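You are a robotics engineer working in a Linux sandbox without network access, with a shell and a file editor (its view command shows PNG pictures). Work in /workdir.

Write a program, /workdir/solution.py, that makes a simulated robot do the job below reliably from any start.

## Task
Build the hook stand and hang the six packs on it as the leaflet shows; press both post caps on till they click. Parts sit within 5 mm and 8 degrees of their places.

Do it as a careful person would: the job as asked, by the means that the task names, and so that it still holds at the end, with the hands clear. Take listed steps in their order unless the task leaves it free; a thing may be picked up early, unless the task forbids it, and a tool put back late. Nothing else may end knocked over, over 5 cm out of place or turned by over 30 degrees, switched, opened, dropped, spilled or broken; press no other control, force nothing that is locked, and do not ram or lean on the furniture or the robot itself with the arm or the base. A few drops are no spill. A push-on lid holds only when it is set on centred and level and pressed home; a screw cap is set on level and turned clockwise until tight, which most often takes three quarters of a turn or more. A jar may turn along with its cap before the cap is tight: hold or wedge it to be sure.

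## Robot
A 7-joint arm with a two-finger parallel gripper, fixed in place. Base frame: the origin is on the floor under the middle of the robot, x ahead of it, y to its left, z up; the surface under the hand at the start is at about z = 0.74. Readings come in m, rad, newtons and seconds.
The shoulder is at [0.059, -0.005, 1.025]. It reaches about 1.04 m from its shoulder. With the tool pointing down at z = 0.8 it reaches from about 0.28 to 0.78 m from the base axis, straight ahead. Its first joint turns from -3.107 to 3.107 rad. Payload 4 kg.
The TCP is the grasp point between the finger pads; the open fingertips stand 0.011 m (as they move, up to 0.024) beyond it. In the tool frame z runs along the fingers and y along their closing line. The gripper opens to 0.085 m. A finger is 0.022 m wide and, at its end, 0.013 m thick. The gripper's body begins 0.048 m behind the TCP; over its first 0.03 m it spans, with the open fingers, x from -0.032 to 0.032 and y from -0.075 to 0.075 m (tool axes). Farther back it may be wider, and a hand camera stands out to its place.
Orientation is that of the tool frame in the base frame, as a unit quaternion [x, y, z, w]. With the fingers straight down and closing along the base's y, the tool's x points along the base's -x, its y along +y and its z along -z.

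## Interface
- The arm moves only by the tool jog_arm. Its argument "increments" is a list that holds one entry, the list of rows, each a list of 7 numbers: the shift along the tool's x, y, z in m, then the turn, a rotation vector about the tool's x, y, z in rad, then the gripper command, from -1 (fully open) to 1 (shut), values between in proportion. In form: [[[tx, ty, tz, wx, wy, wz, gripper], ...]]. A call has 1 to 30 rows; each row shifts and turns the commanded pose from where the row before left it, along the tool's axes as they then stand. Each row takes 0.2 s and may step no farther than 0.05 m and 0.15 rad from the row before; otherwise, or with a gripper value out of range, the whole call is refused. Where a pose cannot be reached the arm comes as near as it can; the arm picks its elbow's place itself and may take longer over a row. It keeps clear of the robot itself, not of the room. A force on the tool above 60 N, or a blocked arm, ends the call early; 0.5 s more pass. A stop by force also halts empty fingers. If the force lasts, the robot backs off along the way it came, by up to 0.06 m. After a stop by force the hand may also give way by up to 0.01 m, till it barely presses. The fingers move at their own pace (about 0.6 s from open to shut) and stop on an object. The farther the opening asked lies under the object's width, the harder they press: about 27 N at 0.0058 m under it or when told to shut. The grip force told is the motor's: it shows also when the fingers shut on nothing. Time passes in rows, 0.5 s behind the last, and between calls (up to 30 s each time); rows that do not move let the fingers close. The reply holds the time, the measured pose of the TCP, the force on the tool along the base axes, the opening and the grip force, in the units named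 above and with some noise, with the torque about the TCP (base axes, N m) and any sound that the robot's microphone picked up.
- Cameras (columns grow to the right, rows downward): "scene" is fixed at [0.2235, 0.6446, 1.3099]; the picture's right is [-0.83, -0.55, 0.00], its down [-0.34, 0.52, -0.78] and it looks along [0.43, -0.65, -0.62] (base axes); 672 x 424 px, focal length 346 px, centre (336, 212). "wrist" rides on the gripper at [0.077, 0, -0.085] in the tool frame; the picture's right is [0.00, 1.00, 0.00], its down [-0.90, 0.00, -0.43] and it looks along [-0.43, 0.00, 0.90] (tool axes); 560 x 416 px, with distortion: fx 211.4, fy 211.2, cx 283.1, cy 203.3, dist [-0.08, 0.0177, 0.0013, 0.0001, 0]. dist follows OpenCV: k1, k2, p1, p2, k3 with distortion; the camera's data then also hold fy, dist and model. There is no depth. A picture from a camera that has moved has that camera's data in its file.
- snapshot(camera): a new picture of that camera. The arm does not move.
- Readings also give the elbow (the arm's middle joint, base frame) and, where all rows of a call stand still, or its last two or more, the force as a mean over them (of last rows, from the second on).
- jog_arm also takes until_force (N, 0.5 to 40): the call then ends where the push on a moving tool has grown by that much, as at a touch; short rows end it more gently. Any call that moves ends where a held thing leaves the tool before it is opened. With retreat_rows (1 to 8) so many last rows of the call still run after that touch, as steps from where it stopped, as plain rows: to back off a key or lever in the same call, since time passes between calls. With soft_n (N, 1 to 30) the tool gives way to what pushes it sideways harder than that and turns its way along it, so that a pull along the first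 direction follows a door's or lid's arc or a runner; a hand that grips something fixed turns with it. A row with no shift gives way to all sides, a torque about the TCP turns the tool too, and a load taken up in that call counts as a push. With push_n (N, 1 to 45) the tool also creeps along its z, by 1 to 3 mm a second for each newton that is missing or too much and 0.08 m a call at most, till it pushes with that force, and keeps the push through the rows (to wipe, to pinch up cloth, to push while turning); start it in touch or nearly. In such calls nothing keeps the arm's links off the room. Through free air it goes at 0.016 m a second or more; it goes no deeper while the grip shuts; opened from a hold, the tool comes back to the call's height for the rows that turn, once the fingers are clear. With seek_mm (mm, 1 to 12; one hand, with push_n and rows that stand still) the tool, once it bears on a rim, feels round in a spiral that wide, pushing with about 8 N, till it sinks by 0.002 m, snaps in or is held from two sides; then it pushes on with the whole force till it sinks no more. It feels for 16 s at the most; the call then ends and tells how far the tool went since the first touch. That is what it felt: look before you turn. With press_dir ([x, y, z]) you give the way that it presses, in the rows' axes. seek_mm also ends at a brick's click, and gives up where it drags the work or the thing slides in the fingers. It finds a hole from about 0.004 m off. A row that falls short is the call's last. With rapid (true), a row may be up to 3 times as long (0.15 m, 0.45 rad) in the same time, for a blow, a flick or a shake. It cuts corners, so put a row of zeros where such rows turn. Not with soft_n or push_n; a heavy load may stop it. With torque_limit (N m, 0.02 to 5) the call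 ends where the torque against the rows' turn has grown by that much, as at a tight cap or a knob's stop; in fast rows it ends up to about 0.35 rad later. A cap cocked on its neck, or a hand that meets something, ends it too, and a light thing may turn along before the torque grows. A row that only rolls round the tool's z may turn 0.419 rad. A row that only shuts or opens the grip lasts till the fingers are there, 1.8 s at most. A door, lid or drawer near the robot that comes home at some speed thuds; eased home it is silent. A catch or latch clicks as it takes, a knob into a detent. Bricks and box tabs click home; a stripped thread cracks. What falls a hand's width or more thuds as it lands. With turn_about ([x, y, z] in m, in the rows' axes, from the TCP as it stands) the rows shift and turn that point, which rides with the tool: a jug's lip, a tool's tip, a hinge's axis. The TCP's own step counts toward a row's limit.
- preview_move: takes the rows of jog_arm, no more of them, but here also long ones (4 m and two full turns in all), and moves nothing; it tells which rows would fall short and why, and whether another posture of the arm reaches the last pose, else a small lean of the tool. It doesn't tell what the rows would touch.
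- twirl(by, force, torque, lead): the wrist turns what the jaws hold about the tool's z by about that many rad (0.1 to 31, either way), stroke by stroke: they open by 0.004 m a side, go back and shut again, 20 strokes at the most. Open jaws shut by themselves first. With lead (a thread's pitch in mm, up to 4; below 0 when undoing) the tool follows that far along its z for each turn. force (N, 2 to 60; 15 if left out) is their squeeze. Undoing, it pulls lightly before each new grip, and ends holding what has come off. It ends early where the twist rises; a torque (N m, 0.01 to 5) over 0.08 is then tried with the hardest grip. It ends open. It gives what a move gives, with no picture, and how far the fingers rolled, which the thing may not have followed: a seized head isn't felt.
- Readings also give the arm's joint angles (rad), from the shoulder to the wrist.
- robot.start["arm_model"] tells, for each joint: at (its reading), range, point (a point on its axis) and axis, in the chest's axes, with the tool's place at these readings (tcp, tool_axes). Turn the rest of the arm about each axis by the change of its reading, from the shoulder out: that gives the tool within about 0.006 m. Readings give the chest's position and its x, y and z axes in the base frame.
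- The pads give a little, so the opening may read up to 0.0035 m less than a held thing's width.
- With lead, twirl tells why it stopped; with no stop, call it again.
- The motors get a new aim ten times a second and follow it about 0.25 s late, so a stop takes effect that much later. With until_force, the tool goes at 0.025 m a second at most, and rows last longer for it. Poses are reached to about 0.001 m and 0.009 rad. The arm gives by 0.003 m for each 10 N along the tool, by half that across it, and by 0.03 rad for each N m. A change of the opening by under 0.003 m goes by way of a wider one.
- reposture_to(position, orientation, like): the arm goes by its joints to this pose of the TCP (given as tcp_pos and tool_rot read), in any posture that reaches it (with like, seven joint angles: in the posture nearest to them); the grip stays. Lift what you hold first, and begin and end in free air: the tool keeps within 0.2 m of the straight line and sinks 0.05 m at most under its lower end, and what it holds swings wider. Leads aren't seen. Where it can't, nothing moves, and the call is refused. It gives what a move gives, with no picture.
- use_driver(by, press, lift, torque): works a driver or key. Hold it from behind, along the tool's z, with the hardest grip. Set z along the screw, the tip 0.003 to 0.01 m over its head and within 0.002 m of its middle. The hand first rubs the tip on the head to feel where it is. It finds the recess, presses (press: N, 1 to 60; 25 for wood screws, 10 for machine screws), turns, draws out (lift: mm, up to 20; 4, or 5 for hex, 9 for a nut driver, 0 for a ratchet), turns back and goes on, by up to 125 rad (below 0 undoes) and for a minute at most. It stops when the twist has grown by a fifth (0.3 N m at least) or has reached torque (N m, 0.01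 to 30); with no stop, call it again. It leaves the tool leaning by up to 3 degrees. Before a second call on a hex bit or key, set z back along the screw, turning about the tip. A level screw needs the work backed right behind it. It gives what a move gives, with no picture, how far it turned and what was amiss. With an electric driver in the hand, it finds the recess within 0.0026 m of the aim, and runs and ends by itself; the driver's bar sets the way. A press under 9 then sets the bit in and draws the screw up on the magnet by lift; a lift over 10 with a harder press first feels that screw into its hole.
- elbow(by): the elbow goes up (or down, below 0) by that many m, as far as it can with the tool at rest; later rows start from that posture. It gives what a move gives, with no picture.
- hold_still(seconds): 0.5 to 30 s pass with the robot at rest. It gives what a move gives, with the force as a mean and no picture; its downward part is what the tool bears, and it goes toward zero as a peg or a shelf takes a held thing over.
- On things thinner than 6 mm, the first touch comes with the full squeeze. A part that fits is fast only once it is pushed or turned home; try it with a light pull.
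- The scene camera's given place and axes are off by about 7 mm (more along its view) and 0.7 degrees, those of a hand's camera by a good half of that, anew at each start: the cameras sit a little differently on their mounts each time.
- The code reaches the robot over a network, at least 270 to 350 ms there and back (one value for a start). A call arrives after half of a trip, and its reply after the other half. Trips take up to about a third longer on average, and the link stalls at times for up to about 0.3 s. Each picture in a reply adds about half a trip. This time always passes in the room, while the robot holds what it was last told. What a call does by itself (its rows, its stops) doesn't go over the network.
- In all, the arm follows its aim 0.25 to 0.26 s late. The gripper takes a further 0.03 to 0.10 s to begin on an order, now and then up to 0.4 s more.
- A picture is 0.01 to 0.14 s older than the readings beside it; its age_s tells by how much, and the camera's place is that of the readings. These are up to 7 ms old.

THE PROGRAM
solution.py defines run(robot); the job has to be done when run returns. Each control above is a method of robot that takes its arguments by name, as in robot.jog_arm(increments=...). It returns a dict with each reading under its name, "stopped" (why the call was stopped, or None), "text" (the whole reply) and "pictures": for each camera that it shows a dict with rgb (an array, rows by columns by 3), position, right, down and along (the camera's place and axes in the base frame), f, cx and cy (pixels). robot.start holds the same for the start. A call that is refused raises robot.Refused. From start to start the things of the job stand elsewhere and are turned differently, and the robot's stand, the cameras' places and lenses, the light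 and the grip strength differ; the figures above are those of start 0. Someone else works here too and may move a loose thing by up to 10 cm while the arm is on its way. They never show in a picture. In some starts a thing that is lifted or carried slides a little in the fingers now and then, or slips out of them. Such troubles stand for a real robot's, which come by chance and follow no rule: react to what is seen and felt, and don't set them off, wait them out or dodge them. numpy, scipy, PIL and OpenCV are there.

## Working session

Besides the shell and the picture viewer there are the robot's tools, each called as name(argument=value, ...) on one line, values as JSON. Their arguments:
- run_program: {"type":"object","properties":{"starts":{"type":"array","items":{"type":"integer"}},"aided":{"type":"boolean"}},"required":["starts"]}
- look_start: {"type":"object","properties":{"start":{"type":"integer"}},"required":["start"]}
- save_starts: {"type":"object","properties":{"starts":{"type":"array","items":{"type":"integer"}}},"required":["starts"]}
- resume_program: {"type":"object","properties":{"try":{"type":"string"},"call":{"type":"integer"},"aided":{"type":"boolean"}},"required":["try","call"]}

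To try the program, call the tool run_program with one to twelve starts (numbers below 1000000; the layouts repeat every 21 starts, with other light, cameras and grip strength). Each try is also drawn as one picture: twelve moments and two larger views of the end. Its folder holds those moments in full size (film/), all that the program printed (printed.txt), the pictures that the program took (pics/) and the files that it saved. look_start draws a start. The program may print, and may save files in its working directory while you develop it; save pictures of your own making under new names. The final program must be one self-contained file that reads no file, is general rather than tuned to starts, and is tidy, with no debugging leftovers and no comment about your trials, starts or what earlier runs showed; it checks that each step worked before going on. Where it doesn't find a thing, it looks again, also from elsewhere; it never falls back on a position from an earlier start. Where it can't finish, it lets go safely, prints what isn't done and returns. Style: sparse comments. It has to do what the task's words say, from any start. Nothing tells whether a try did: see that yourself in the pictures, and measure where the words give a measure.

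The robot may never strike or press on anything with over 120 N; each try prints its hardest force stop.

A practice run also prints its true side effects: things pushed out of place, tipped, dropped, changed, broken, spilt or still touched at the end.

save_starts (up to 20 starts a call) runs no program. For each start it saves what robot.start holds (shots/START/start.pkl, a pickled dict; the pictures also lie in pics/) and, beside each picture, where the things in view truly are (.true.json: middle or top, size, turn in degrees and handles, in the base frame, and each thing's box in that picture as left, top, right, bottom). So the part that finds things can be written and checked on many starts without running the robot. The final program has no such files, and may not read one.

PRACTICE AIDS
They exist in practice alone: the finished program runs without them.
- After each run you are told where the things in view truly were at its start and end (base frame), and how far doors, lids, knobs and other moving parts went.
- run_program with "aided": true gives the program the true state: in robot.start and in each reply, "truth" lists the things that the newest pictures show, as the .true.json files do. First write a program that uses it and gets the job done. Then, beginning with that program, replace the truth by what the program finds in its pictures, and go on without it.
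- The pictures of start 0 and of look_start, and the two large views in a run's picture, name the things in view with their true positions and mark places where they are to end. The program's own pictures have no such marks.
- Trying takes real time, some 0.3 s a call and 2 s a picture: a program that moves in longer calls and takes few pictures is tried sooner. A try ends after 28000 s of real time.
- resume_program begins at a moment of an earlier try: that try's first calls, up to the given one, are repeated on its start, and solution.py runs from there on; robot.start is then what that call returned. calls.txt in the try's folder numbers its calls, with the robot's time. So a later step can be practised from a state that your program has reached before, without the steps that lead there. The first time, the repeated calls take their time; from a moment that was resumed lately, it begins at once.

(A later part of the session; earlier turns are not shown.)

```bash
cd /workdir && cat src/i_work.py
```

```text
# ---------------------------------------------------------------- handling parts

STEADY = {'hook': [rot(X, 0.07)] + tilted(Y, 90, -90), 'cap': tilted(X, 0, 90), 'post': tilted(X, 0, 90),
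          'bar': tilted(X, 0, 90), 'sign': tilted(X, 0, 90)}
SITE = bulk(box(140, (28, 52), (0, 212)), box(105, (-62, 45), (78, 200)))
PACK_RESTS = tilted(X, 0, 90) + tilted(Y, 90)


def varied(grips, cost, count):
    """The cheapest few grips that differ in the way that the hand points."""
    chosen = []
    for g in np.argsort(cost)[:np.isfinite(cost).sum()]:
        if all(np.abs(grips.T[g, :3, :3] - grips.T[k, :3, :3]).max() > 0.2 for k in chosen):
            chosen.append(g)
    return np.array(chosen[:count], int)


def grounded(kind, T):
    """T with the part's middle over the origin and its lowest point at that level."""
    T = pose(R=T[:3, :3]) @ pose(-kind.body.centre)
    return shifted(T, -Z * apply(T, kind.body.corners)[:, 2].min())


def turned_like(kind, T, like):
    middle = pose(kind.body.centre)
    return pose((T @ middle)[:3, 3], like[:3, :3]) @ inv(middle)


def barred(kind, T):
    """For each grip inf if the bench is in its way when the part rests as at T, else 0."""
    grips, poses = GRIPS[kind.name], grounded(kind, T) @ kind.some_twins
    room = [gap(hand_cloud(w), poses @ G, [(GROUND, np.eye(4))], 2 * MM).max() for G, w in zip(grips.T, grips.width)]
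    return np.where(np.array(room) > 1.5 * MM, 0, np.inf)


def cheapest(cost, stances, q):
    best = cost.argmin(0), np.arange(cost.shape[1])
    return cost[best], stances[best], q[best]


def upward(T):
    return np.stack([lifted(T, 45), T], -3)


class Handling(Scene):
    """Picking up, carrying and setting down. A path is a list of poses that lead a part to where it rests."""

    def __init__(self, robot):
        super().__init__(robot)
        self.shaken = False

    def grip_costs(self, kind, path, things):
        """For each grip its least cost on the path, with the tool's pose in the part's frame and the angles for that."""
        grips, twins = GRIPS[kind.name], kind.twins[:, None]
        cost, q = hold_costs(self.arm, path @ twins, grips.T, grips.width, things)
        return cheapest(cost, twins @ grips.T, q)

    def skew_costs(self, part, things):
        """Like grip_costs, for a hand that is turned or leant off the part's faces: shutting it then turns the part."""
        grips, twins = GRIPS[part.kind.name], part.kind.some_twins[:, None]
        tools = part.T @ twins @ grips.T
        pads = tools[..., :3, 3] + tools[..., :3, 2] * (finger_tip(grips.width)[:, None] - 6) * MM
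        skews = tilted(Z, -30, -15, 15, 30) + tilted(unit(np.cross(part.centre, Z)), 10, 20)
        tools = np.concatenate([pose(pads) @ skew @ pose(-pads) @ tools for skew in skews])
        cost, q = hold_costs(self.arm, upward(np.eye(4))[None], tools.reshape(-1, 4, 4), np.tile(grips.width + 16, len(tools)),
                             things + [(part.kind.body, part.T)])
        return cheapest(cost.reshape(len(tools), -1) + 3, inv(part.T) @ tools, q.reshape(len(tools), -1, 7))

    def free_spots(self, part, count, shun):
        """Places on the bench with room round them, the handiest first."""
        grid = np.array([(x, y, 0) for x in range(-160, 330, 20) for y in range(-740, 250, 20)]) * MM
        things = self.obstacles(part)[1:] + [(bulk(box(150, (-110, 75), 50)), self.stand)]
        spots, costs = [], []
        for floor in (0, 8 * MM):
            points = apply(self.tray, grid) + Z * floor
            room = np.min([shape.depth(apply(inv(T), points + Z * 2 * MM)).min(1) for shape, T in things
                           if not floor or shape not in (TRAY, BOARD)], 0)
            if floor:
                room = np.minimum(room, np.minimum(np.minimum(grid[:, 0] + 0.04, 0.125 - grid[:, 0]), 0.115 - np.abs(grid[:, 1])))
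            for p, r in zip(points[room > 0.03], room[room > 0.03]):
                if shun is None or np.linalg.norm(p - shun) > 0.17:
                    spots.append(p)
                    costs.append(((np.hypot(*p[:2]) - 0.5) / 0.15) ** 2 - 40 * min(r, 0.085) + np.linalg.norm(p - part.centre))
        chosen = []
        for k in np.argsort(costs):
            if all(np.linalg.norm(spots[k] - p) > 0.07 for p in chosen):
                chosen.append(spots[k])
        return chosen[:count]

    def stopovers(self, part, shun=None):
        """For each way of resting, the poses in which the part can be set down, each with its twins."""
        kind = part.kind
        for spots, rest in itertools.product(np.array_split(self.free_spots(part, 16, shun), 4), STEADY.get(kind.name, PACK_RESTS)):
            T = grounded(kind, rest)
            yaws = np.arange(0, 360 if rest[2, 2] < 0.5 else 360 / len(kind.twins), 30) * DEG
            poses = (pose(np.reshape(spots, (-1, 1, 3))) @ rot(Z, yaws) @ T).reshape(-1, 4, 4)
            clear = gap(shape_cloud(kind.body), lifted(poses, 7), self.obstacles(part), 10 * MM) > 4 * MM
            poses = poses[clear & (apply(inv(self.tray) @ poses, kind.body.corners)[:, :, 0].min(1, initial=1) > -0.195)]
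            if len(poses):
                yield poses[:, None] @ kind.some_twins

    def stop_costs(self, stops, grips, widths, things):
        """The cost of each grip at each twin of each stopover."""
        cost = hold_costs(self.arm, upward(stops.reshape(-1, 4, 4)), grips, widths, things)[0]
        lying = np.arccos(np.clip(stops[..., 2, 2], -1, 1))
        return cost.reshape(*stops.shape[:2], len(grips)) + 0.6 * lying[..., None]

    def pick_costs(self, part, path, *gone):
        grips, things = GRIPS[part.kind.name], self.obstacles(part, *gone)
        cost, stance, q = self.grip_costs(part.kind, path, things)
        if cost.min() > 4 and not part.slot:
            cost, stance, q = cheapest(*map(np.array, zip((cost, stance, q), self.skew_costs(part, things))))
        for g in part.failed:
            cost = cost + 2 * (np.abs(grips.T[:, :3, :3] - grips.T[g, :3, :3]).max((1, 2)) < 0.3)
        return cost + grips.cost, stance, q

    def plan(self, part, pick, place_cost, shun):
        """The cheapest way to bring the part on: its cost, the first grip, and a stopover or None.

        pick and place_cost are what each grip costs where the part is and where it is to go.
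        """
        grips, things = GRIPS[part.kind.name], self.obstacles(part) + [(SITE, self.stand)]
        g = (pick + np.minimum(place_cost, 99)).argmin()
        cost, stop = pick[g] + place_cost[g] if shun is None else np.inf, None
        indirect = np.minimum(place_cost, 8 + barred(part.kind, np.eye(4))) if cost > 7 else None
        for tried, stops in enumerate(self.stopovers(part, shun) if cost > 7 else ()):
            if cost < (9 if tried < 3 else 20) and tried:
                break
            onward = (place_cost if stops[0, 0, 2, 2] > 0.5 else indirect) + grips.cost
            unusable = barred(part.kind, stops[0, 0])
            down, up = varied(grips, pick + unusable, 6), varied(grips, onward + unusable, 10)
            if not len(down):
                continue
            first = self.stop_costs(stops, grips.T[down], grips.width[down], things) + pick[down]
            total, able = np.full(len(stops), 30.0), np.isfinite(first).any((1, 2))
            if len(up) and able.any():
                second = self.stop_costs(stops[able], grips.T[up], grips.width[up], things) + onward[up]
                total[able] = np.minimum(second.min((1, 2)), 30)
            total += 2 + first.min((1, 2))
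            k = total.argmin()
            if total[k] < cost:
                twin, j = divmod(first[k].argmin(), len(down))
                cost, g, stop = total[k], down[j], stops[k, twin]
        return cost, g, stop

    def roomiest(self, openings, way):
        """The first of the openings that leaves the hand room on its way, else the one that leaves most."""
        return max(openings, key=lambda w: gap(hand_cloud(w), way, self.obstacles()[1:], 3.5 * MM).min())

    def pick(self, part, path, g, stance, q):
        """Takes hold of the part with grip g, the tool at stance in the part's frame, and runs the path backwards."""
        arm, kind = self.arm, part.kind
        grip, width = GRIPS[kind.name].T[g], GRIPS[kind.name].width[g]
        way = np.array([part.T @ stance @ at(z=-back) for back in (0, 15, 30, BACK)])
        wide = self.roomiest(width + np.array((22, 16, 12, 8, 28)), way)
        arm.fingers(wide)
        arm.approach(way[-1], q)
        pic = arm.look()
        judge = self.judge(kind, part.pics + [pic], part)
        T = judge.trim(part.T, judge.pics)[0]
        here, mark = judge.fit(T, [pic])
        note('pick', kind.name, g, mark, np.array(kind.off(here, T)) * 1000, twist(inv(part.T) @ T) * 1000, part=(part, T))  #dbg
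        if mark < 0.3 or kind.off(here, T)[0] > 5 * MM:
            raise Trouble('the part has moved')
        T = turned_like(kind, T, part.T) if part.slot else levelled(kind, kind.aligned(T, part.T))
        path, part.T, goal = T @ inv(part.T) @ path, T, T @ stance
        arm.line(goal @ at(z=15 - BACK))
        arm.line(goal, until_force=5, step=0.01)
        blocked = arm.stopped and apart(goal, arm.T)[0] > 3 * MM
        if not arm.stopped:
            arm.settle(goal)
        if not blocked:
            arm.fingers(0)
        note('grip', blocked, width, arm.opening, arm.reply['finger_force'], arm.force, twist(inv(goal) @ arm.T) * 1000)  #dbg
        if blocked or not max(width - 4.5, 1) < arm.opening < width + 2.5:
            part.failed.append(g)
            arm.fingers(wide)
            arm.line(goal @ at(z=-BACK))
            raise Trouble('the fingers did not get hold of the part')
        self.held, arm.load = part, (kind.body, inv(grip @ untwist(twist(inv(goal) @ arm.T) * [1, 0, 1, 0, 1, 0])))
        self.vacate(part)
        if not arm.line(*(path[-2::-1] @ inv(T) @ arm.T), until_force=15, step=0.01):
            note('stuck', arm.stopped, arm.force)  #dbg
            arm.pause()
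            part.failed.append(g)
            arm.line(goal, until_force=5, step=0.01)
            self.release()
            raise Trouble('the part is caught')

    def vacate(self, part):
        if part.slot:
            part.slot.part, part.slot.done, self.shaken = None, False, True
        part.slot = None

    def bring(self, path, twins):
        """Carries the held part to the start of the path; gives the twin of it that is to be run."""
        arm = self.arm
        paths, grip = path @ np.array(twins)[:, None], inv(arm.load[1])
        cost, q = hold_costs(arm, paths, grip[None], [round(arm.opening)], self.obstacles())
        k = cost[:, 0].argmin()
        if not np.isfinite(cost[k, 0]):
            raise Trouble('the part cannot be put there as it is held')
        arm.approach(paths[k, 0] @ grip, q[k, 0])
        return twins[k]

    def check_hold(self, pic):
        """Sees whether the part has slid in the fingers, as it would along its weight."""
        kind, tool = self.held.kind, pic.tool
        T, down = tool @ self.arm.load[1], unit(tool[:3, 1] * tool[2, 1] - Z)
        tight, share = fit(kind.edges, T, [pic], (0.7, 0.2, 0.7, 0.3, 1, 0.3), tool)
        found = [(share + 0.06, tight)]
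        for mm, shift, spin, reach, favour in [(0, 5, 8, 24, 0.0)] + [(mm, 2, 1.5, 8, 0.03) for mm in (0, 5, 10, 14)]:
            A, share = fit(kind.edges, shifted(T, down * mm * MM), [pic], (shift, 0.3, shift, 0.3, spin, 0.3), tool, reach=reach)
            if share > 0.4:
                found.append((share + favour, A))
        share, best = max(found, key=lambda f: f[0] - 15 * kind.off(f[1], T)[0])
        note('in hand', found[0][0], share, twist(inv(tool) @ best @ inv(self.arm.load[1])) * 1000, part=(self.held, best))  #dbg
        self.arm.load = (kind.body, inv(tool) @ best)

    def release(self):
        arm, part = self.arm, self.held
        arm.ease()
        part.T, part.pics = arm.T @ arm.load[1], []
        wide = self.roomiest(arm.opening + np.array((10, 8, 6)), arm.T @ np.array([at(z=-back) for back in (0, 15, 30)]))
        arm.load = self.held = None
        arm.fingers(wide)
        arm.line(arm.T @ at(z=-25), until_force=8, step=0.01)
        arm.line(arm.T @ at(z=25 - BACK))

    def set_down(self, T):
        arm = self.arm
        self.bring(upward(T), [np.eye(4)])
        self.check_hold(arm.look())
        tool = T @ inv(arm.load[1])
        if arm.line(lifted(tool, 12), until_force=4):
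            arm.line(lifted(tool, -10), until_force=2, step=0.002)
        note('set down', arm.stopped, twist(inv(T) @ arm.T @ arm.load[1]) * 1000)  #dbg
        self.release()

    def set_aside(self):
        """Sets the held part down at the best free place, if need be in a way in which it will tip over."""
        arm, part = self.arm, self.held
        part.T, part.doubts = arm.T @ arm.load[1], 3
        for stops in self.stopovers(part):
            cost = self.stop_costs(stops, inv(arm.load[1])[None], [round(arm.opening)], self.obstacles())
            if np.isfinite(cost.min()):
                return self.set_down(stops.reshape(-1, 4, 4)[cost.argmin()])
        low = apply(part.T, part.kind.body.corners)[:, 2].min()
        poses = np.array([pose(spot + Z * (0.06 - low)) @ rot(Z, yaw) @ pose(-part.centre * [1, 1, 0]) @ arm.T
                          for spot in self.free_spots(part, 4, None) for yaw in np.arange(8) * np.pi / 4])
        k, q = arm.choose(poses, np.arange(len(poses)) // 8 * 0.3)
        if k is not None:
            arm.travel(q)
        self.let_down()

    def let_down(self):
        self.arm.line(lifted(self.arm.T, -400), until_force=2, step=0.005)
        self.release()

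    def empty_hand(self):
        """After trouble: leaves the hand empty. Gives the part that fell from it, if one did."""
        arm = self.arm
        for put in (self.set_aside, self.set_aside, self.let_down):
            with contextlib.suppress(Trouble):
                arm.pause()
                if arm.load:
                    put()
            if not arm.load:
                break
        fallen, self.held, arm.load = self.held, None, None
        if fallen:
            fallen.T, fallen.last = None, arm.T[:3, 3]
        return fallen


# ---------------------------------------------------------------- the job

class Slot:
    """A place on the stand: the kind of part, where it ends in the stand's frame, and how far above it sets off."""

    def __init__(self, step, name, x, y, z, rise=0):
        self.step, self.kind, self.goal, self.rise = step, KINDS[name], at(x, y, z), rise
        self.hangs, self.clips, self.column = not rise, name in ('hook', 'sign'), x
        self.part, self.done = None, False


COLUMNS = (('blue', -80), ('orange', 0), ('green', 80))
CLIPPED = dict(loose=(1.5, 1, 1, 1, 1, 2), pivot=Z * CLIP_DEPTH * MM)
DROOP = at(z=CLIP_DEPTH) @ rot(X, 0.045) @ at(z=-CLIP_DEPTH)
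SLIDE = 15 * MM
PATIENCE = 40


def leaflet_steps():
< truncated lines 297-309 >
...slots = leaflet_steps()

    def hook_of(self, slot):
        return next(s.part for s in self.slots if s.kind.name == 'hook' and s.column == slot.column)

    def later(self, slot):
        return [s.part for s in self.slots[self.slots.index(slot) + 1:] if s.part]

    def in_front(self, slot):
        """The packs that have to be off before the slot can be filled or emptied."""
        return [part for part in self.later(slot) if part.slot.hangs and part.slot.column == slot.column]

    def way_in(self, slot):
        if not slot.hangs:
            return self.top @ slot.goal @ np.array([at(z=slot.rise), at()])
        root, bend, tip, rest = apply(self.hook_of(slot).T, np.r_[ROD, [(0, slot.goal[1, 3] / MM - POST_Y, ROD[0, 2])]] * MM)
        R = axes_from(Z, np.cross(root - bend, Z))
        holes = [tip - R[:, 1] * 35 * MM, tip - R[:, 1] * 3 * MM, bend + Z * MM, rest, rest - Z * (HOLE_RADIUS - ROD_RADIUS - 1) * MM]
        return np.array([pose(hole, R) @ at(z=-HOLE_Z) for hole in holes])

    def way_out(self, part):
        """The path by which a part came to where it is."""
        if not part.slot:
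            return upward(part.T)
        if not part.slot.hangs:
            return np.array([lifted(part.T, part.slot.rise), part.T])
        return np.array([*(part.kind.aligned(T, part.T) for T in self.way_in(part.slot)[:3]), lifted(part.T, 4), part.T])

    def blocker(self, cost, point, suspects):
        """One of the fewest suspects whose going brings cost(*gone) down; those on the stand go only if they must."""
        far = {part: np.linalg.norm(part.centre - point) - part.kind.body.radius for part in suspects if not part.lost
               and (not part.slot or part.slot.hangs or part.slot.clips)}
        gone = sorted([part for part in sorted(far, key=far.get)[:9] if far[part] < 0.17],
                      key=lambda part: (self.slots.index(part.slot) if part.slot else 99, -far[part]))
        least = cost(*gone)
        for part in list(gone) if np.isfinite(least) else ():
            others = [other for other in gone if other is not part]
            now = cost(*others)
            if now < (30 if part.slot else max(least + 3, 7)):
                gone, least = others, now if part.slot else least
        return gone[-1] if gone and np.isfinite(least) else None

    def take(self, part, place_cost, shun=None, depth=0):
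        """Picks the part up, or else moves what is in its way; says whether it is now held as place_cost wishes."""
        path = self.way_out(part)
        pick, stance, q = self.pick_costs(part, path)
        if pick.min() > 9 and depth < 2:
            other = self.blocker(lambda *gone: self.pick_costs(part, path, *gone)[0].min(), part.centre,
                                 self.loose() + self.later(part.slot) if part.slot else [p for p in self.parts if p is not part])
            note('blocked', part.kind.name, pick.min(), other and other.kind.name)  #dbg
            if other:
                self.move(other, part.centre, depth + 1)
                return False
        if not np.isfinite(pick.min()):
            raise Trouble('there is no room for the hand')
        cost, g, stop = self.plan(part, pick, place_cost, shun)
        note('plan', part.kind.name, cost, g, stop is not None, np.isfinite(place_cost).sum(), place_cost.min())  #dbg
        self.pick(part, path, g, stance[g], q[g])
        if stop is not None:
            self.set_down(stop)
        elif not np.isfinite(cost):
            self.set_aside()
        return self.held is not None

    def move(self, part, point, depth=0):
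        """Takes a step towards having the part stand free, away from the point."""
        if part.slot:
            part = ([part] + self.in_front(part.slot))[-1]
        else:
            self.locate(part)
            self.check_neighbours(part)
        note('move', part.kind.name, bool(part.slot))  #dbg
        self.take(part, np.zeros(len(GRIPS[part.kind.name].T)), point, depth)

    def fetch(self, slot):
        """Takes a step towards having a part for the slot in hand; says whether it is, and held so that it can go in."""
        def place_costs(*gone):
            return self.grip_costs(kind, way_in, self.obstacles(*gone))[0]

        def effort(part):
            if part.lost:
                return 60
            pick = self.pick_costs(part, upward(part.T))[0]
            return min((pick + place_cost).min(), pick.min() + 8, 50)

        kind, way_in = slot.kind, self.way_in(slot)
        choice, place_cost = [part for part in self.loose() if part.kind is kind], place_costs()
        part = min(choice, key=effort) if len(choice) > 1 else choice[0]
        self.locate(part)
        self.check_neighbours(part)
        place_cost, point = place_costs(part), apply(way_in[-1], kind.body.centre)
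        other = next((other for other in self.loose(part) if not other.lost
                      and gap(shape_cloud(kind.body), way_in, [(other.kind.body, other.T)]).min() < 8 * MM), None)
        if not other and place_cost.min() > 7:
            other = self.blocker(lambda *gone: place_costs(part, *gone).min(), point, self.loose(part) + self.later(slot))
        if other:
            self.move(other, point)
            return False
        if not np.isfinite(place_cost.min()):
            raise Trouble('the hand cannot get to its place')
        return self.take(part, place_cost)

    def push_in(self, slot, tools):
        """Pushes the held part down into its slot; says whether it got to the bottom, as far as touch can tell."""
        def push(aside):
            arm.line(shifted(tools[-1], along * aside + down * SLIDE), until_force=22 if cap else 10, step=0.004)
            note('in', aside * 1000, bool(arm.stopped), twist(inv(tools[-1]) @ arm.T) * 1000, arm.force, arm.clicked)  #dbg
            return short()

        def probe(aside):
            arm.line(*[shifted(tools[-1], along * x - down * (max(depths.values()) + 7 * MM))
                       for x in ((arm.aim[:3, 3] - tools[-1, :3, 3]) @ along, aside)], until_force=10, step=0.005)
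            return push(aside)

        def short():
            return (tools[-1, :3, 3] - arm.T[:3, 3]) @ down

        arm, cap, along, down = self.arm, slot.kind.name == 'cap', self.top[:3, 0], -self.top[:3, 2]
        arm.clicked = False
        depths = {0: push(0)}
        if not arm.stopped:
            return False
        if cap and arm.clicked:
            return True
        if slot.clips and 3 * MM < depths[0] < SLIDE:
            # Either it stands on a tooth of the bar or it has slid in the fingers.
            for aside in np.array((4, -4, 8, -8)) * MM:
                depths[aside] = probe(aside)
                if depths[aside] < depths[0] - 3 * MM:
                    return True
            return probe(0) < max(depths.values()) - 2 * MM
        if short() > 3 * MM:
            arm.jog(np.zeros((3, 6)), push_n=14, seek_mm=5, press_dir=(down @ arm.T[:3, :3]).tolist())
            note('seek', arm.stopped, short() * 1000, arm.force, arm.clicked)  #dbg
        return arm.clicked or short() < 6 * MM if cap else short() < SLIDE

    def thread(self, tools):
        """Runs the held pack along its hook; says whether it got to its place."""
        arm = self.arm
        before = between(tools[0], tools[1], 4)[2]
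        if arm.line(before, until_force=3):
            arm.settle(before, [0 * X, apply(arm.load[1], Z * HOLE_Z * MM)])
        arm.line(*tools[1:], until_force=3, step=0.005)
        note('thread', bool(arm.stopped), (arm.T[:3, 3] - tools[-1, :3, 3]) @ self.stand[:3, :3] * 1000, arm.force)  #dbg
        return np.linalg.norm(arm.T[:2, 3] - tools[-1, :2, 3]) < 2 * MM

    def seat(self, slot):
        arm, sure = self.arm, False
        for _ in range(3):
            twin = self.bring(self.way_in(slot), slot.kind.twins)
            pic = arm.look()
            self.check_hold(pic)
            if not sure and not self.check_stand([pic]):
                sure = True
                continue
            tools = self.way_in(slot) @ twin @ inv(arm.load[1])
            arm.line(tools[0], until_force=5)
            if not slot.hangs:
                arm.settle(tools[0], [0 * X, arm.load[1][:3, 3]])
            if self.thread(tools) if slot.hangs else self.push_in(slot, tools):
                slot.part, self.held.slot = self.held, slot
                return self.release()
            arm.pause()
            behind = [T for T in tools[-2::-1] if not slot.hangs or (T[:3, 3] - arm.T[:3, 3]) @ self.stand[:3, 1] < 0]
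            arm.line(*behind or [tools[0]], until_force=15, step=0.01)
            sure = False
        raise Trouble('the part does not go in')

    def press(self, slot):
        """Presses a cap home with the shut fingertips."""
        arm, grip = self.arm, at(z=20 + finger_tip(0)) @ rot(X, np.pi)
        paths = upward(self.top @ slot.goal) @ np.array(ROUND)[:, None]
        cost, q = hold_costs(arm, paths, grip[None], [0], self.obstacles(slot.part))
        k = cost[:, 0].argmin()
        if not np.isfinite(cost[k, 0]):
            raise Trouble('the cap is out of reach')
        arm.fingers(0)
        arm.approach(paths[k, 0] @ grip, q[k, 0])
        arm.line(lifted(paths[k, 1], -14) @ grip, until_force=35, step=0.004)
        note('press', arm.stopped, (arm.T[2, 3] - (paths[k, 1] @ grip)[2, 3]) * 1000, arm.force, arm.clicked)  #dbg
        arm.line(paths[k, 0] @ grip)

    def sight(self, slot, pics, *starts):
        """Where the pictures show a slot's part, its mark, and whether it sits well."""
        kind = slot.kind
        goal = self.way_in(slot)[-1] @ (DROOP if kind.name == 'hook' else at(z=-1) if slot.hangs else at())
        judge = self.judge(kind, pics, slot.part)
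        T, mark = max([judge.trim(goal, pics, **(CLIPPED if slot.clips else {}))] + [judge.trim(T, pics) for T in starts],
                      key=lambda f: f[1])
        far, angle = kind.off(T, goal)
        note('sight', kind.name, mark, far * 1000, angle / DEG, twist(inv(goal) @ kind.aligned(T, goal)) * 1000, part=(slot.part, T))  #dbg
        good = mark > 0.2 and far < 3.8 * MM and angle < 5.5 * DEG
        if slot.hangs and angle < 25 * DEG:
            T = turned_like(kind, T, goal)
        return goal if good and kind.name != 'hook' else T, mark, good

    def verify(self, slot, pics):
        """Sees whether a part sits in its slot, from more sides if need be; one that is not there at all is lost."""
        part = slot.part
        for again in (False, True):
            if again:
                pics = pics + self.portraits(part, 2, 0.8, pics)
                self.check_stand(pics)
            self.follow_lean(pics)
            if slot.hangs:
                hook = self.hook_of(slot)
                T, mark, good = self.sight(hook.slot, pics)
                hook.T = T if good else hook.T
            T, mark, slot.done = self.sight(slot, pics, *[part.T] * again)
            if slot.done:
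                break
        part.T, part.pics = T, pics
        if mark < 0.2:
            for other in self.in_front(slot) * (slot.kind.name == 'hook') + [part]:
                self.vacate(other)
                other.T, other.last = None, other.centre

    def fill(self, slot):
        """Takes the next step towards having the slot filled."""
        note('---', slot.step)  #dbg
        if slot.part or self.in_front(slot):
            return self.move(slot.part or self.in_front(slot)[-1], self.stand[:3, 3])
        if not self.fetch(slot):
            return
        self.seat(slot)
        cap = slot.kind.name == 'cap'
        for _ in range(2):
            if cap and not self.arm.clicked:
                self.press(slot)
        clicked, pics = self.arm.clicked, self.portraits(slot.part, 2, 0.7)
        self.verify(slot, pics)
        if cap and slot.part:
            slot.done = clicked
        for other in self.slots:
            if other.hangs and other.done and other is not slot and abs(other.column - slot.column) < 100:
                _, mark, good = self.sight(other, pics)
                self.shaken |= mark > 0.35 and not good
        self.shaken |= all(s.done for s in self.slots)

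    def review(self):
        """Looks over all that hangs on the bar."""
        note('review')  #dbg
        for slot in self.slots:
            if slot.clips and slot.part:
                pics = self.portraits(slot.part, 2, 0.7)
                for part in [slot.part] + self.in_front(slot):
                    if part.slot:
                        self.verify(part.slot, pics)
        self.shaken = False

    def endangered(self, part):
        """Whether a loose part is where the stand will be, or could hardly be gripped once that is up."""
        if np.linalg.norm(part.centre - self.stand[:3, 3]) > 0.33:
            return False
        free, built = (self.grip_costs(part.kind, upward(part.T), self.fixed + [(BASE, self.stand)] + site)[0].min()
                       for site in ([], [(SITE, self.stand)]))
        note('site', part.kind.name, free, built)  #dbg
        return built > free + 2.5 or gap(shape_cloud(part.kind.body), part.T[None], [(SITE, self.stand)])[0] < 10 * MM

    def advance(self):
        """Does the next thing that needs doing."""
        if self.shaken:
            return self.review()
        for part in self.loose():
            if part.doubts and not part.lost:
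                part.doubts = part.doubts - 1 if self.endangered(part) else 0
                if part.doubts:
                    return self.move(part, self.stand[:3, 3])
        self.fill(next(slot for slot in self.slots if not slot.done))

    def build(self):
        most, patience, reason = 0, PATIENCE, 'the work gets no further'
        while self.shaken or not all(slot.done for slot in self.slots):
            if patience < 0:
                raise Trouble(reason)
            try:
                self.advance()
            except Trouble as trouble:
                note('TROUBLE', trouble, self.arm.stopped)  #dbg
                patience, reason, self.shaken, fallen = patience - 3, str(trouble), True, self.empty_hand()
                if fallen:
                    with contextlib.suppress(Trouble):
                        self.locate(fallen)
            done = sum(slot.done for slot in self.slots)
            most, patience = (done, PATIENCE) if done > most else (most, patience - 1)

    def withdraw(self):
        """Lets go of what is held and takes the hand up, clear of everything."""
        self.empty_hand()
        if self.stand is not None:
            self.arm.view(self.stand[:3, 3], 0.48)


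def run(robot):
    job = Job(robot)
    try:
        job.survey()
        job.build()
    except Trouble as trouble:
        print(f'Stopped: {trouble}. Not done:', ', '.join(slot.step for slot in job.slots if not slot.done))
    try:
        job.withdraw()
    except Trouble as trouble:
        print(f'The hand could not be taken clear: {trouble}.')
```

```bash
cd /workdir && sed -n 294,312p src/i_work.py && cat src/h_job.py
```

```text
def leaflet_steps():
    return ([Slot('a post', 'post', x, POST_Y, POST_Z, 52) for x in (-POST_X, POST_X)]
            + [Slot('the notched bar', 'bar', 0, POST_Y, BAR_Z, 56)]
            + [Slot('a post cap', 'cap', x, POST_Y, CAP_Z, 25) for x in (-POST_X, POST_X)]
            + [Slot('a hook', 'hook', x, POST_Y, CLIP_Z, 40) for _, x in COLUMNS]
            + [Slot(f'the {row} {colour} pack', colour, x, y, PACK_Z)
               for row, y in (('rear', 9), ('front', -25)) for colour, x in COLUMNS]
            + [Slot('the header sign', 'sign', 0, POST_Y, CLIP_Z, 42)])


class Job(Handling):
    def __init__(self, robot):
        super().__init__(robot)
        self.slots = leaflet_steps()

    def hook_of(self, slot):
        return next(s.part for s in self.slots if s.kind.name == 'hook' and s.column == slot.column)


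# ---------------------------------------------------------------- what is where

COUNTS = {'sign': 1, 'blue': 2, 'green': 2, 'orange': 2, 'cap': 2, 'bar': 1, 'hook': 3}
SURE = 0.3


class Part:
    """A part of the kit. A lost one is sought round the point last; its old pose is still kept clear of.

    doubts counts down the tries that are left to get it out of the stand's way.
    """

    def __init__(self, kind, T=None, mark=1.0, last=None):
        self.kind, self.T, self.mark, self.last = kind, T, mark, last
        self.slot, self.pics, self.failed = None, [], []
        self.doubts = 0 if kind.name in ('post', 'bar', 'sign') else 6

    @property
    def lost(self):
        return self.last is not None

    @property
    def centre(self):
        return self.last if self.lost else apply(self.T, self.kind.body.centre)


def levelled(kind, T):
    """T without the lean that a part standing on a flat face cannot have."""
    if kind.name == 'hook' or T[2, 2] < np.cos((12 if kind.name in ('cap', 'sign') else 4) * DEG):
        return T
    middle = pose(kind.body.centre)
    return pose((T @ middle)[:3, 3], axes_from(Z, T[:3, 0])) @ inv(middle)


class Scene:
    """What is where, and the looking that it takes to know."""

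    def __init__(self, robot):
        self.arm = Arm(robot, self.obstacles, self.hazard)
        self.fixed, self.parts, self.held = [(bulk(box(3000, 3000, (-100, 300))), pose(Z * TABLE))], [], None
        self.stand = self.top = self.tray = self.board = self.leaflet = self.bench = None

    def things(self, *but):
        return [(part.kind.body, part.T) for part in self.parts if part.T is not None and part not in (self.held, *but)]

    def obstacles(self, *but):
        return self.fixed + ([] if self.stand is None else [(BASE, self.stand)]) + self.things(*but)

    def hazard(self, points):
        """How ill a part would land from each of the points: off the bench's edge, or in the stand."""
        over_stand = (np.abs(apply(inv(self.stand), points)[:, :2]) < (0.15, 0.07)).all(1)
        return 6 * soft(-apply(inv(self.tray), points)[:, 0], 0.165, 0.08) + 1.5 * over_stand

    def loose(self, *but):
        return [part for part in self.parts if not part.slot and part not in (self.held, *but)]

    def has(self, name):
        """How many parts of that kind are on the stand."""
        return sum(part.kind.name == name for part in self.parts if part.slot)

    def judge(self, kind, pics, *but):
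        """A judge that is not misled by known things which hide the kind or look like it."""
        others = self.things(*but, *[part for part in self.parts if part.lost])
        others += {'hook': [(RACK, self.tray), (LEAFLET, self.leaflet)], 'post': [(RACK, self.tray), (LEAFLET, self.leaflet)],
                   'bar': [(BASE, self.stand), (LEAFLET, self.leaflet)], 'sign': [(STRIP, self.stand)]}.get(kind.name, [])
        if self.arm.load:
            others += [(self.arm.load[0], pic.tool @ self.arm.load[1]) for pic in pics]
        return Judge(kind, pics, others, [(TRAY_FACE, self.tray), (BOARD_FACE, self.board), (BASE, self.stand)])

    def views(self, *wishes):
        pics = [self.arm.view(target, distance, **options) for target, distance, options in wishes]
        return [pic for pic in pics if pic]

    def close_ups(self, point, count, distance, slant, besides=(), **options):
        pics = []
        for _ in range(count):
            pics += self.views((point, distance, dict(slant=slant, besides=[*besides, *pics], **options)))
        return pics

    def portraits(self, part, count=2, slant=0.5, besides=()):
        """Close-ups of a part, from across its length and past what stands about."""
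        kind = part.kind
        return self.close_ups(apply(part.T, kind.body.centre), count, 0.13 + 0.7 * kind.body.radius, slant, besides,
                              hiders=self.obstacles(part), length=part.T[:3, :3] @ kind.length)

    def search(self, kind, pics, area, count=1):
        """Parts of the kind that are not known yet, as (pose, mark); none that would be inside a fixture."""
        found = self.judge(kind, pics).search(area, count + (5 if kind.name == 'hook' else 3), count)
        return [(T, mark) for T, mark in found if self.bench.holds(T[:3, 3])
                and gap(shape_cloud(kind.body), T[None], self.fixed[2:])[0] > -12 * MM]

    def find_base(self, pics):
        area = Area(pose(Z * TABLE), (-0.1, 0.85), (-0.75, 0.8), 5 * MM)
        for bearing, radius in ((12, 0.45), (55, 0.45), (-35, 0.45), (30, 0.6), (-10, 0.6), (75, 0.4)):
            pics += self.views((apply(rot(Z, bearing * DEG), [radius, 0, TABLE]), 0.5, {}))
            balance(self.arm.lens, pics, area.points(2), 0.6)
            for T, mark in Judge(KINDS['base'], pics, []).search(area, 7)[:1]:
                note('base', mark)  #dbg
                if mark > 0.35:
                    return T
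        raise Trouble('the base is nowhere to be seen')

    def find_fixtures(self, pics):
        """The tray lies left of the base, the board right of it and the leaflet behind."""
        def facing_out(T, out):
            return T if T[:3, 0] @ out > 0 else T @ HALF_TURN[0]

        base, others = self.stand[:3, 3], [(BASE, self.stand)]
        radial = pose(base) @ rot(Z, heading(base))
        found = Judge(KINDS['tray'], pics, others).search(Area(radial, (-0.25, 0.35), (0.15, 0.45), 8 * MM), 2)
        if not found or found[0][1] < SURE:
            return False
        self.tray = facing_out(found[0][0], base)
        found = Judge(KINDS['board'], pics, others).search(Area(self.tray, (-0.15, 0.15), (-0.75, -0.45), 8 * MM), 2)
        if not found or found[0][1] < SURE:
            return False
        self.board = facing_out(found[0][0], self.tray[:3, 0])
        judge, near = Judge(KINDS['leaflet'], pics, []), facing(pics, apply(self.tray @ at(210, -300), PANEL.centre), 6)
        if not near:
            return False
        grid = np.array([self.tray @ at(x, y) @ rot(Z, a) for x in range(140, 300, 12) for y in range(-440, -170, 12) for a in (-0.1, 0, 0.1)])
        self.leaflet, mark = judge.trim(judge.polish(grid[judge.cover(grid, near).argmax()], near, 0.4), near)
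        note('fixtures', found[0][1], mark)  #dbg
        return mark > SURE

    def set_fixtures(self):
        self.bench = Area(self.tray, (-0.27, 0.4), (-0.8, 0.3))
        self.fixed = [(GROUND, pose(Z * TABLE)), (BOARD, self.board), (LEAFLET, self.leaflet)] + [
            (shape, self.tray) for shape in (TRAY, RACK, SHELVES, NEXT_BENCH)]

    def survey(self):
        arm, pics = self.arm, []
        arm.line(lifted(arm.T, max(1100 - arm.T[2, 3] / MM, 1)))
        self.stand = self.find_base(pics)
        base = self.stand[:3, 3]
        for spread, out, far in ((30, 0.1, 0.5), (42, 0.0, 0.52), (20, 0.15, 0.46)):
            pics += self.views(*[(apply(rot(Z, k * spread * DEG), base + unit(base * [1, 1, 0]) * out * (k == 0)), far, {})
                                 for k in (1, 0, -1)])
            balance(arm.lens, pics, Area(pose(base) @ rot(Z, heading(base)), (-0.12, 0.15), (-0.35, 0.35)).points(3))
            if self.find_fixtures(pics):
                break
        else:
            raise Trouble('the tray, the board and the leaflet are not all to be seen')
        self.set_fixtures()
        self.fixed += CLUTTER + [(bulk(box(180, (-100, 40), (0, 210))), self.board)]
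        places = [(-170, -600), (90, -580), (-190, -380), (-190, -150), (-190, 90), (60, 130), (190, 60), (110, -90)]
        pics += self.views(*[(apply(self.tray @ at(*place), 0 * X), 0.33, {}) for place in places])
        out = heading(self.tray[:3, 0])
        pics += self.views(*[(base + self.tray[:3, 1] * aside, far, dict(roll=out + roll, wish=Z + self.tray[:3, :2] @ lean))
                             for aside, far, roll, lean in ((0.05, 0.24, np.pi / 2, (0, 0)), (0, 0.3, np.pi, (0, 0)),
                                                            (0, 0.3, 0.0, (-0.5, 0)), (-0.04, 0.24, -np.pi / 2, (0, 0.3)))])
        balance(arm.lens, pics, Area(self.tray, (-0.2, 0.18), (-0.76, -0.12)).points(3))
        self.stand, self.tray, self.board = calibrate(
            arm.lens, [(KINDS[name].edges, T) for name, T in (('base', self.stand), ('tray', self.tray), ('board', self.board))], pics)
        self.leaflet = Judge(KINDS['leaflet'], pics, []).trim(self.leaflet, facing(pics, apply(self.leaflet, PANEL.centre), 6))[0]
        self.set_fixtures()
        self.top, self.parts = self.stand, [Part(KINDS['post'], self.board @ T) for T in HOLDERS]
        for name, count in COUNTS.items():
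            found = self.search(KINDS[name], pics, self.bench, count)
            parts = [Part(KINDS[name], T, mark) for T, mark in found[:count] if mark > 0.15]
            self.parts += parts + [Part(KINDS[name], last=base) for _ in range(count - len(parts))]
            note(name, *[mark for _, mark in found])  #dbg
        for part in self.parts:
            if part.lost or part.mark < 0.42:
                with contextlib.suppress(Trouble):
                    self.locate(part)
        note('survey', dump=self)  #dbg

    def inspect(self, part):
        """Looks closely at a loose part; says whether it is about where it was."""
        kind, point = part.kind, apply(part.T, part.kind.body.centre)
        pics = self.portraits(part)
        judge = self.judge(kind, pics, part)
        found = [judge.trim(part.T, pics)]
        if kind.name != 'post' or found[0][1] < SURE:
            low = apply(part.T, kind.body.corners)[:, 2].min()
            found.append(judge.near(np.r_[point[:2], low if low > TABLE + 0.06 else TABLE]))
        T, mark = max(found, key=lambda f: f[1])
        note('inspect', kind.name, *[f[1] for f in found], part=(part, T))  #dbg
        if mark > SURE:
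            part.T, part.mark, part.pics, part.last = levelled(kind, T), mark, pics, None
        return mark > SURE

    def locate(self, part):
        """Makes sure where a loose part is: at its place, else round that, on top of the stand or anywhere on the bench."""
        if not part.lost and self.inspect(part):
            return
        part.last, part.doubts, old, pics = part.centre, 6, part.T, []
        below, aloft = np.r_[part.last[:2], TABLE], apply(self.stand, Z * 0.17)
        places = [apply(self.tray @ at(x, y), 0 * X) for x in (-170, 20, 200) for y in range(150, -760, -220)]
        places = [aloft] * self.has('bar') + sorted(places, key=lambda p: np.linalg.norm(p - below))
        for place, slant in [(below, 0.3), (below, 0.75)] + [(place, 0.3) for place in places]:
            pics = pics[-4:] + self.close_ups(place, 2, 0.3, slant, pics[-2:], hiders=self.obstacles(part))
            for T, mark in self.search(part.kind, pics, Area(pose(place), (-0.22, 0.22), (-0.22, 0.22)))[:3]:
                note('candidate', part.kind.name, mark, T[:3, 3])  #dbg
                if mark > 0.2:
                    part.T = T
                    if self.inspect(part):
                        return
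                    part.T = old
        raise Trouble(f'a {part.kind.name} part is nowhere to be seen')

    def check_neighbours(self, part):
        """Looks in a part's close-ups whether the loose parts beside it still lie as they did."""
        for other in self.loose(part):
            if other.lost or np.linalg.norm(other.centre - part.centre) > 0.07 + other.kind.body.radius:
                continue
            T, mark = self.judge(other.kind, part.pics, other).trim(other.T, part.pics)
            note('neighbour', other.kind.name, mark, other.kind.off(T, other.T)[0] * 1000, part=(other, T))  #dbg
            if mark < SURE or other.kind.off(T, other.T)[0] > 3 * MM:
                self.locate(other)

    def check_stand(self, pics):
        """Says whether the stand is where it was; if not, it is found anew, with all that is on it."""
        kind = KINDS['base']
        T, share = self.judge(kind, pics).fit(self.stand, pics)
        shift = np.linalg.norm(apply(T, STRIP.corners) - apply(self.stand, STRIP.corners), axis=1).max()
        note('stand', share, shift * 1000, twist(inv(self.stand) @ T) * 1000)  #dbg
        if share > 0.65 and shift < (3 if self.has('bar') else 1.5) * MM:
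            return True
        pics = self.close_ups(self.stand[:3, 3], 2, 0.42, 0.3)
        T, share = self.judge(kind, pics).fit(self.stand, pics, 10)
        if share < 0.7:
            judge = self.judge(kind, pics, *[part for part in self.parts if part.slot])
            found = [judge.trim(self.stand, pics)] + judge.search(Area(self.stand, (-0.2, 0.2), (-0.2, 0.2), 5 * MM), 4)
            T, mark = max(found, key=lambda f: f[1])
            if mark < 0.25:
                raise Trouble('the stand is nowhere to be seen')
        self.move_stand(T)
        pics += self.close_ups(self.stand[:3, 3], 2, 0.3, 0.3)
        judge = self.judge(kind, pics)
        T, share = max((judge.fit(self.stand @ at(x), pics, 10) for x in (0, -15, 15)), key=lambda f: f[1])
        note('stand anew', share, twist(inv(self.stand) @ T) * 1000)  #dbg
        if share > 0.55:
            self.move_stand(T)
        self.follow_lean(pics)
        return False

    def move_stand(self, T):
        self.move_top(T @ inv(self.stand) @ self.top)
        self.stand = T

    def move_top(self, T):
        motion, self.top = untwist(twist(T @ inv(self.top))), untwist(twist(T))
        for part in self.parts:
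            if part.slot:
                part.T = motion @ part.T

    def follow_lean(self, pics):
        """The posts have play in their sockets, so the top of the stand leans as it is loaded."""
        if self.has('cap') < 2:
            return
        others = self.things(*[part for part in self.parts if part.kind.name in ('post', 'bar', 'cap')])
        others += [(self.arm.load[0], pic.tool @ self.arm.load[1]) for pic in pics if self.arm.load]
        pivot = at(0, POST_Y, 27)
        frames = [self.top @ pivot @ lean for lean in tilted(X, 0, 1.2, -1.2)]
        T, share = max((fit([(BAR_IN_PLACE, 'dark'), (CAPS_IN_PLACE, 'red')], F @ inv(pivot), pics,
                            (1.5, 0.1, 0.1, 0.7, 0.05, 0.5), F, others) for F in frames), key=lambda f: f[1])
        note('lean', share, apply(inv(self.stand) @ T, np.array([0, 40, 172]) * MM) * 1000)  #dbg
        if share > 0.3:
            self.move_top(T)
```

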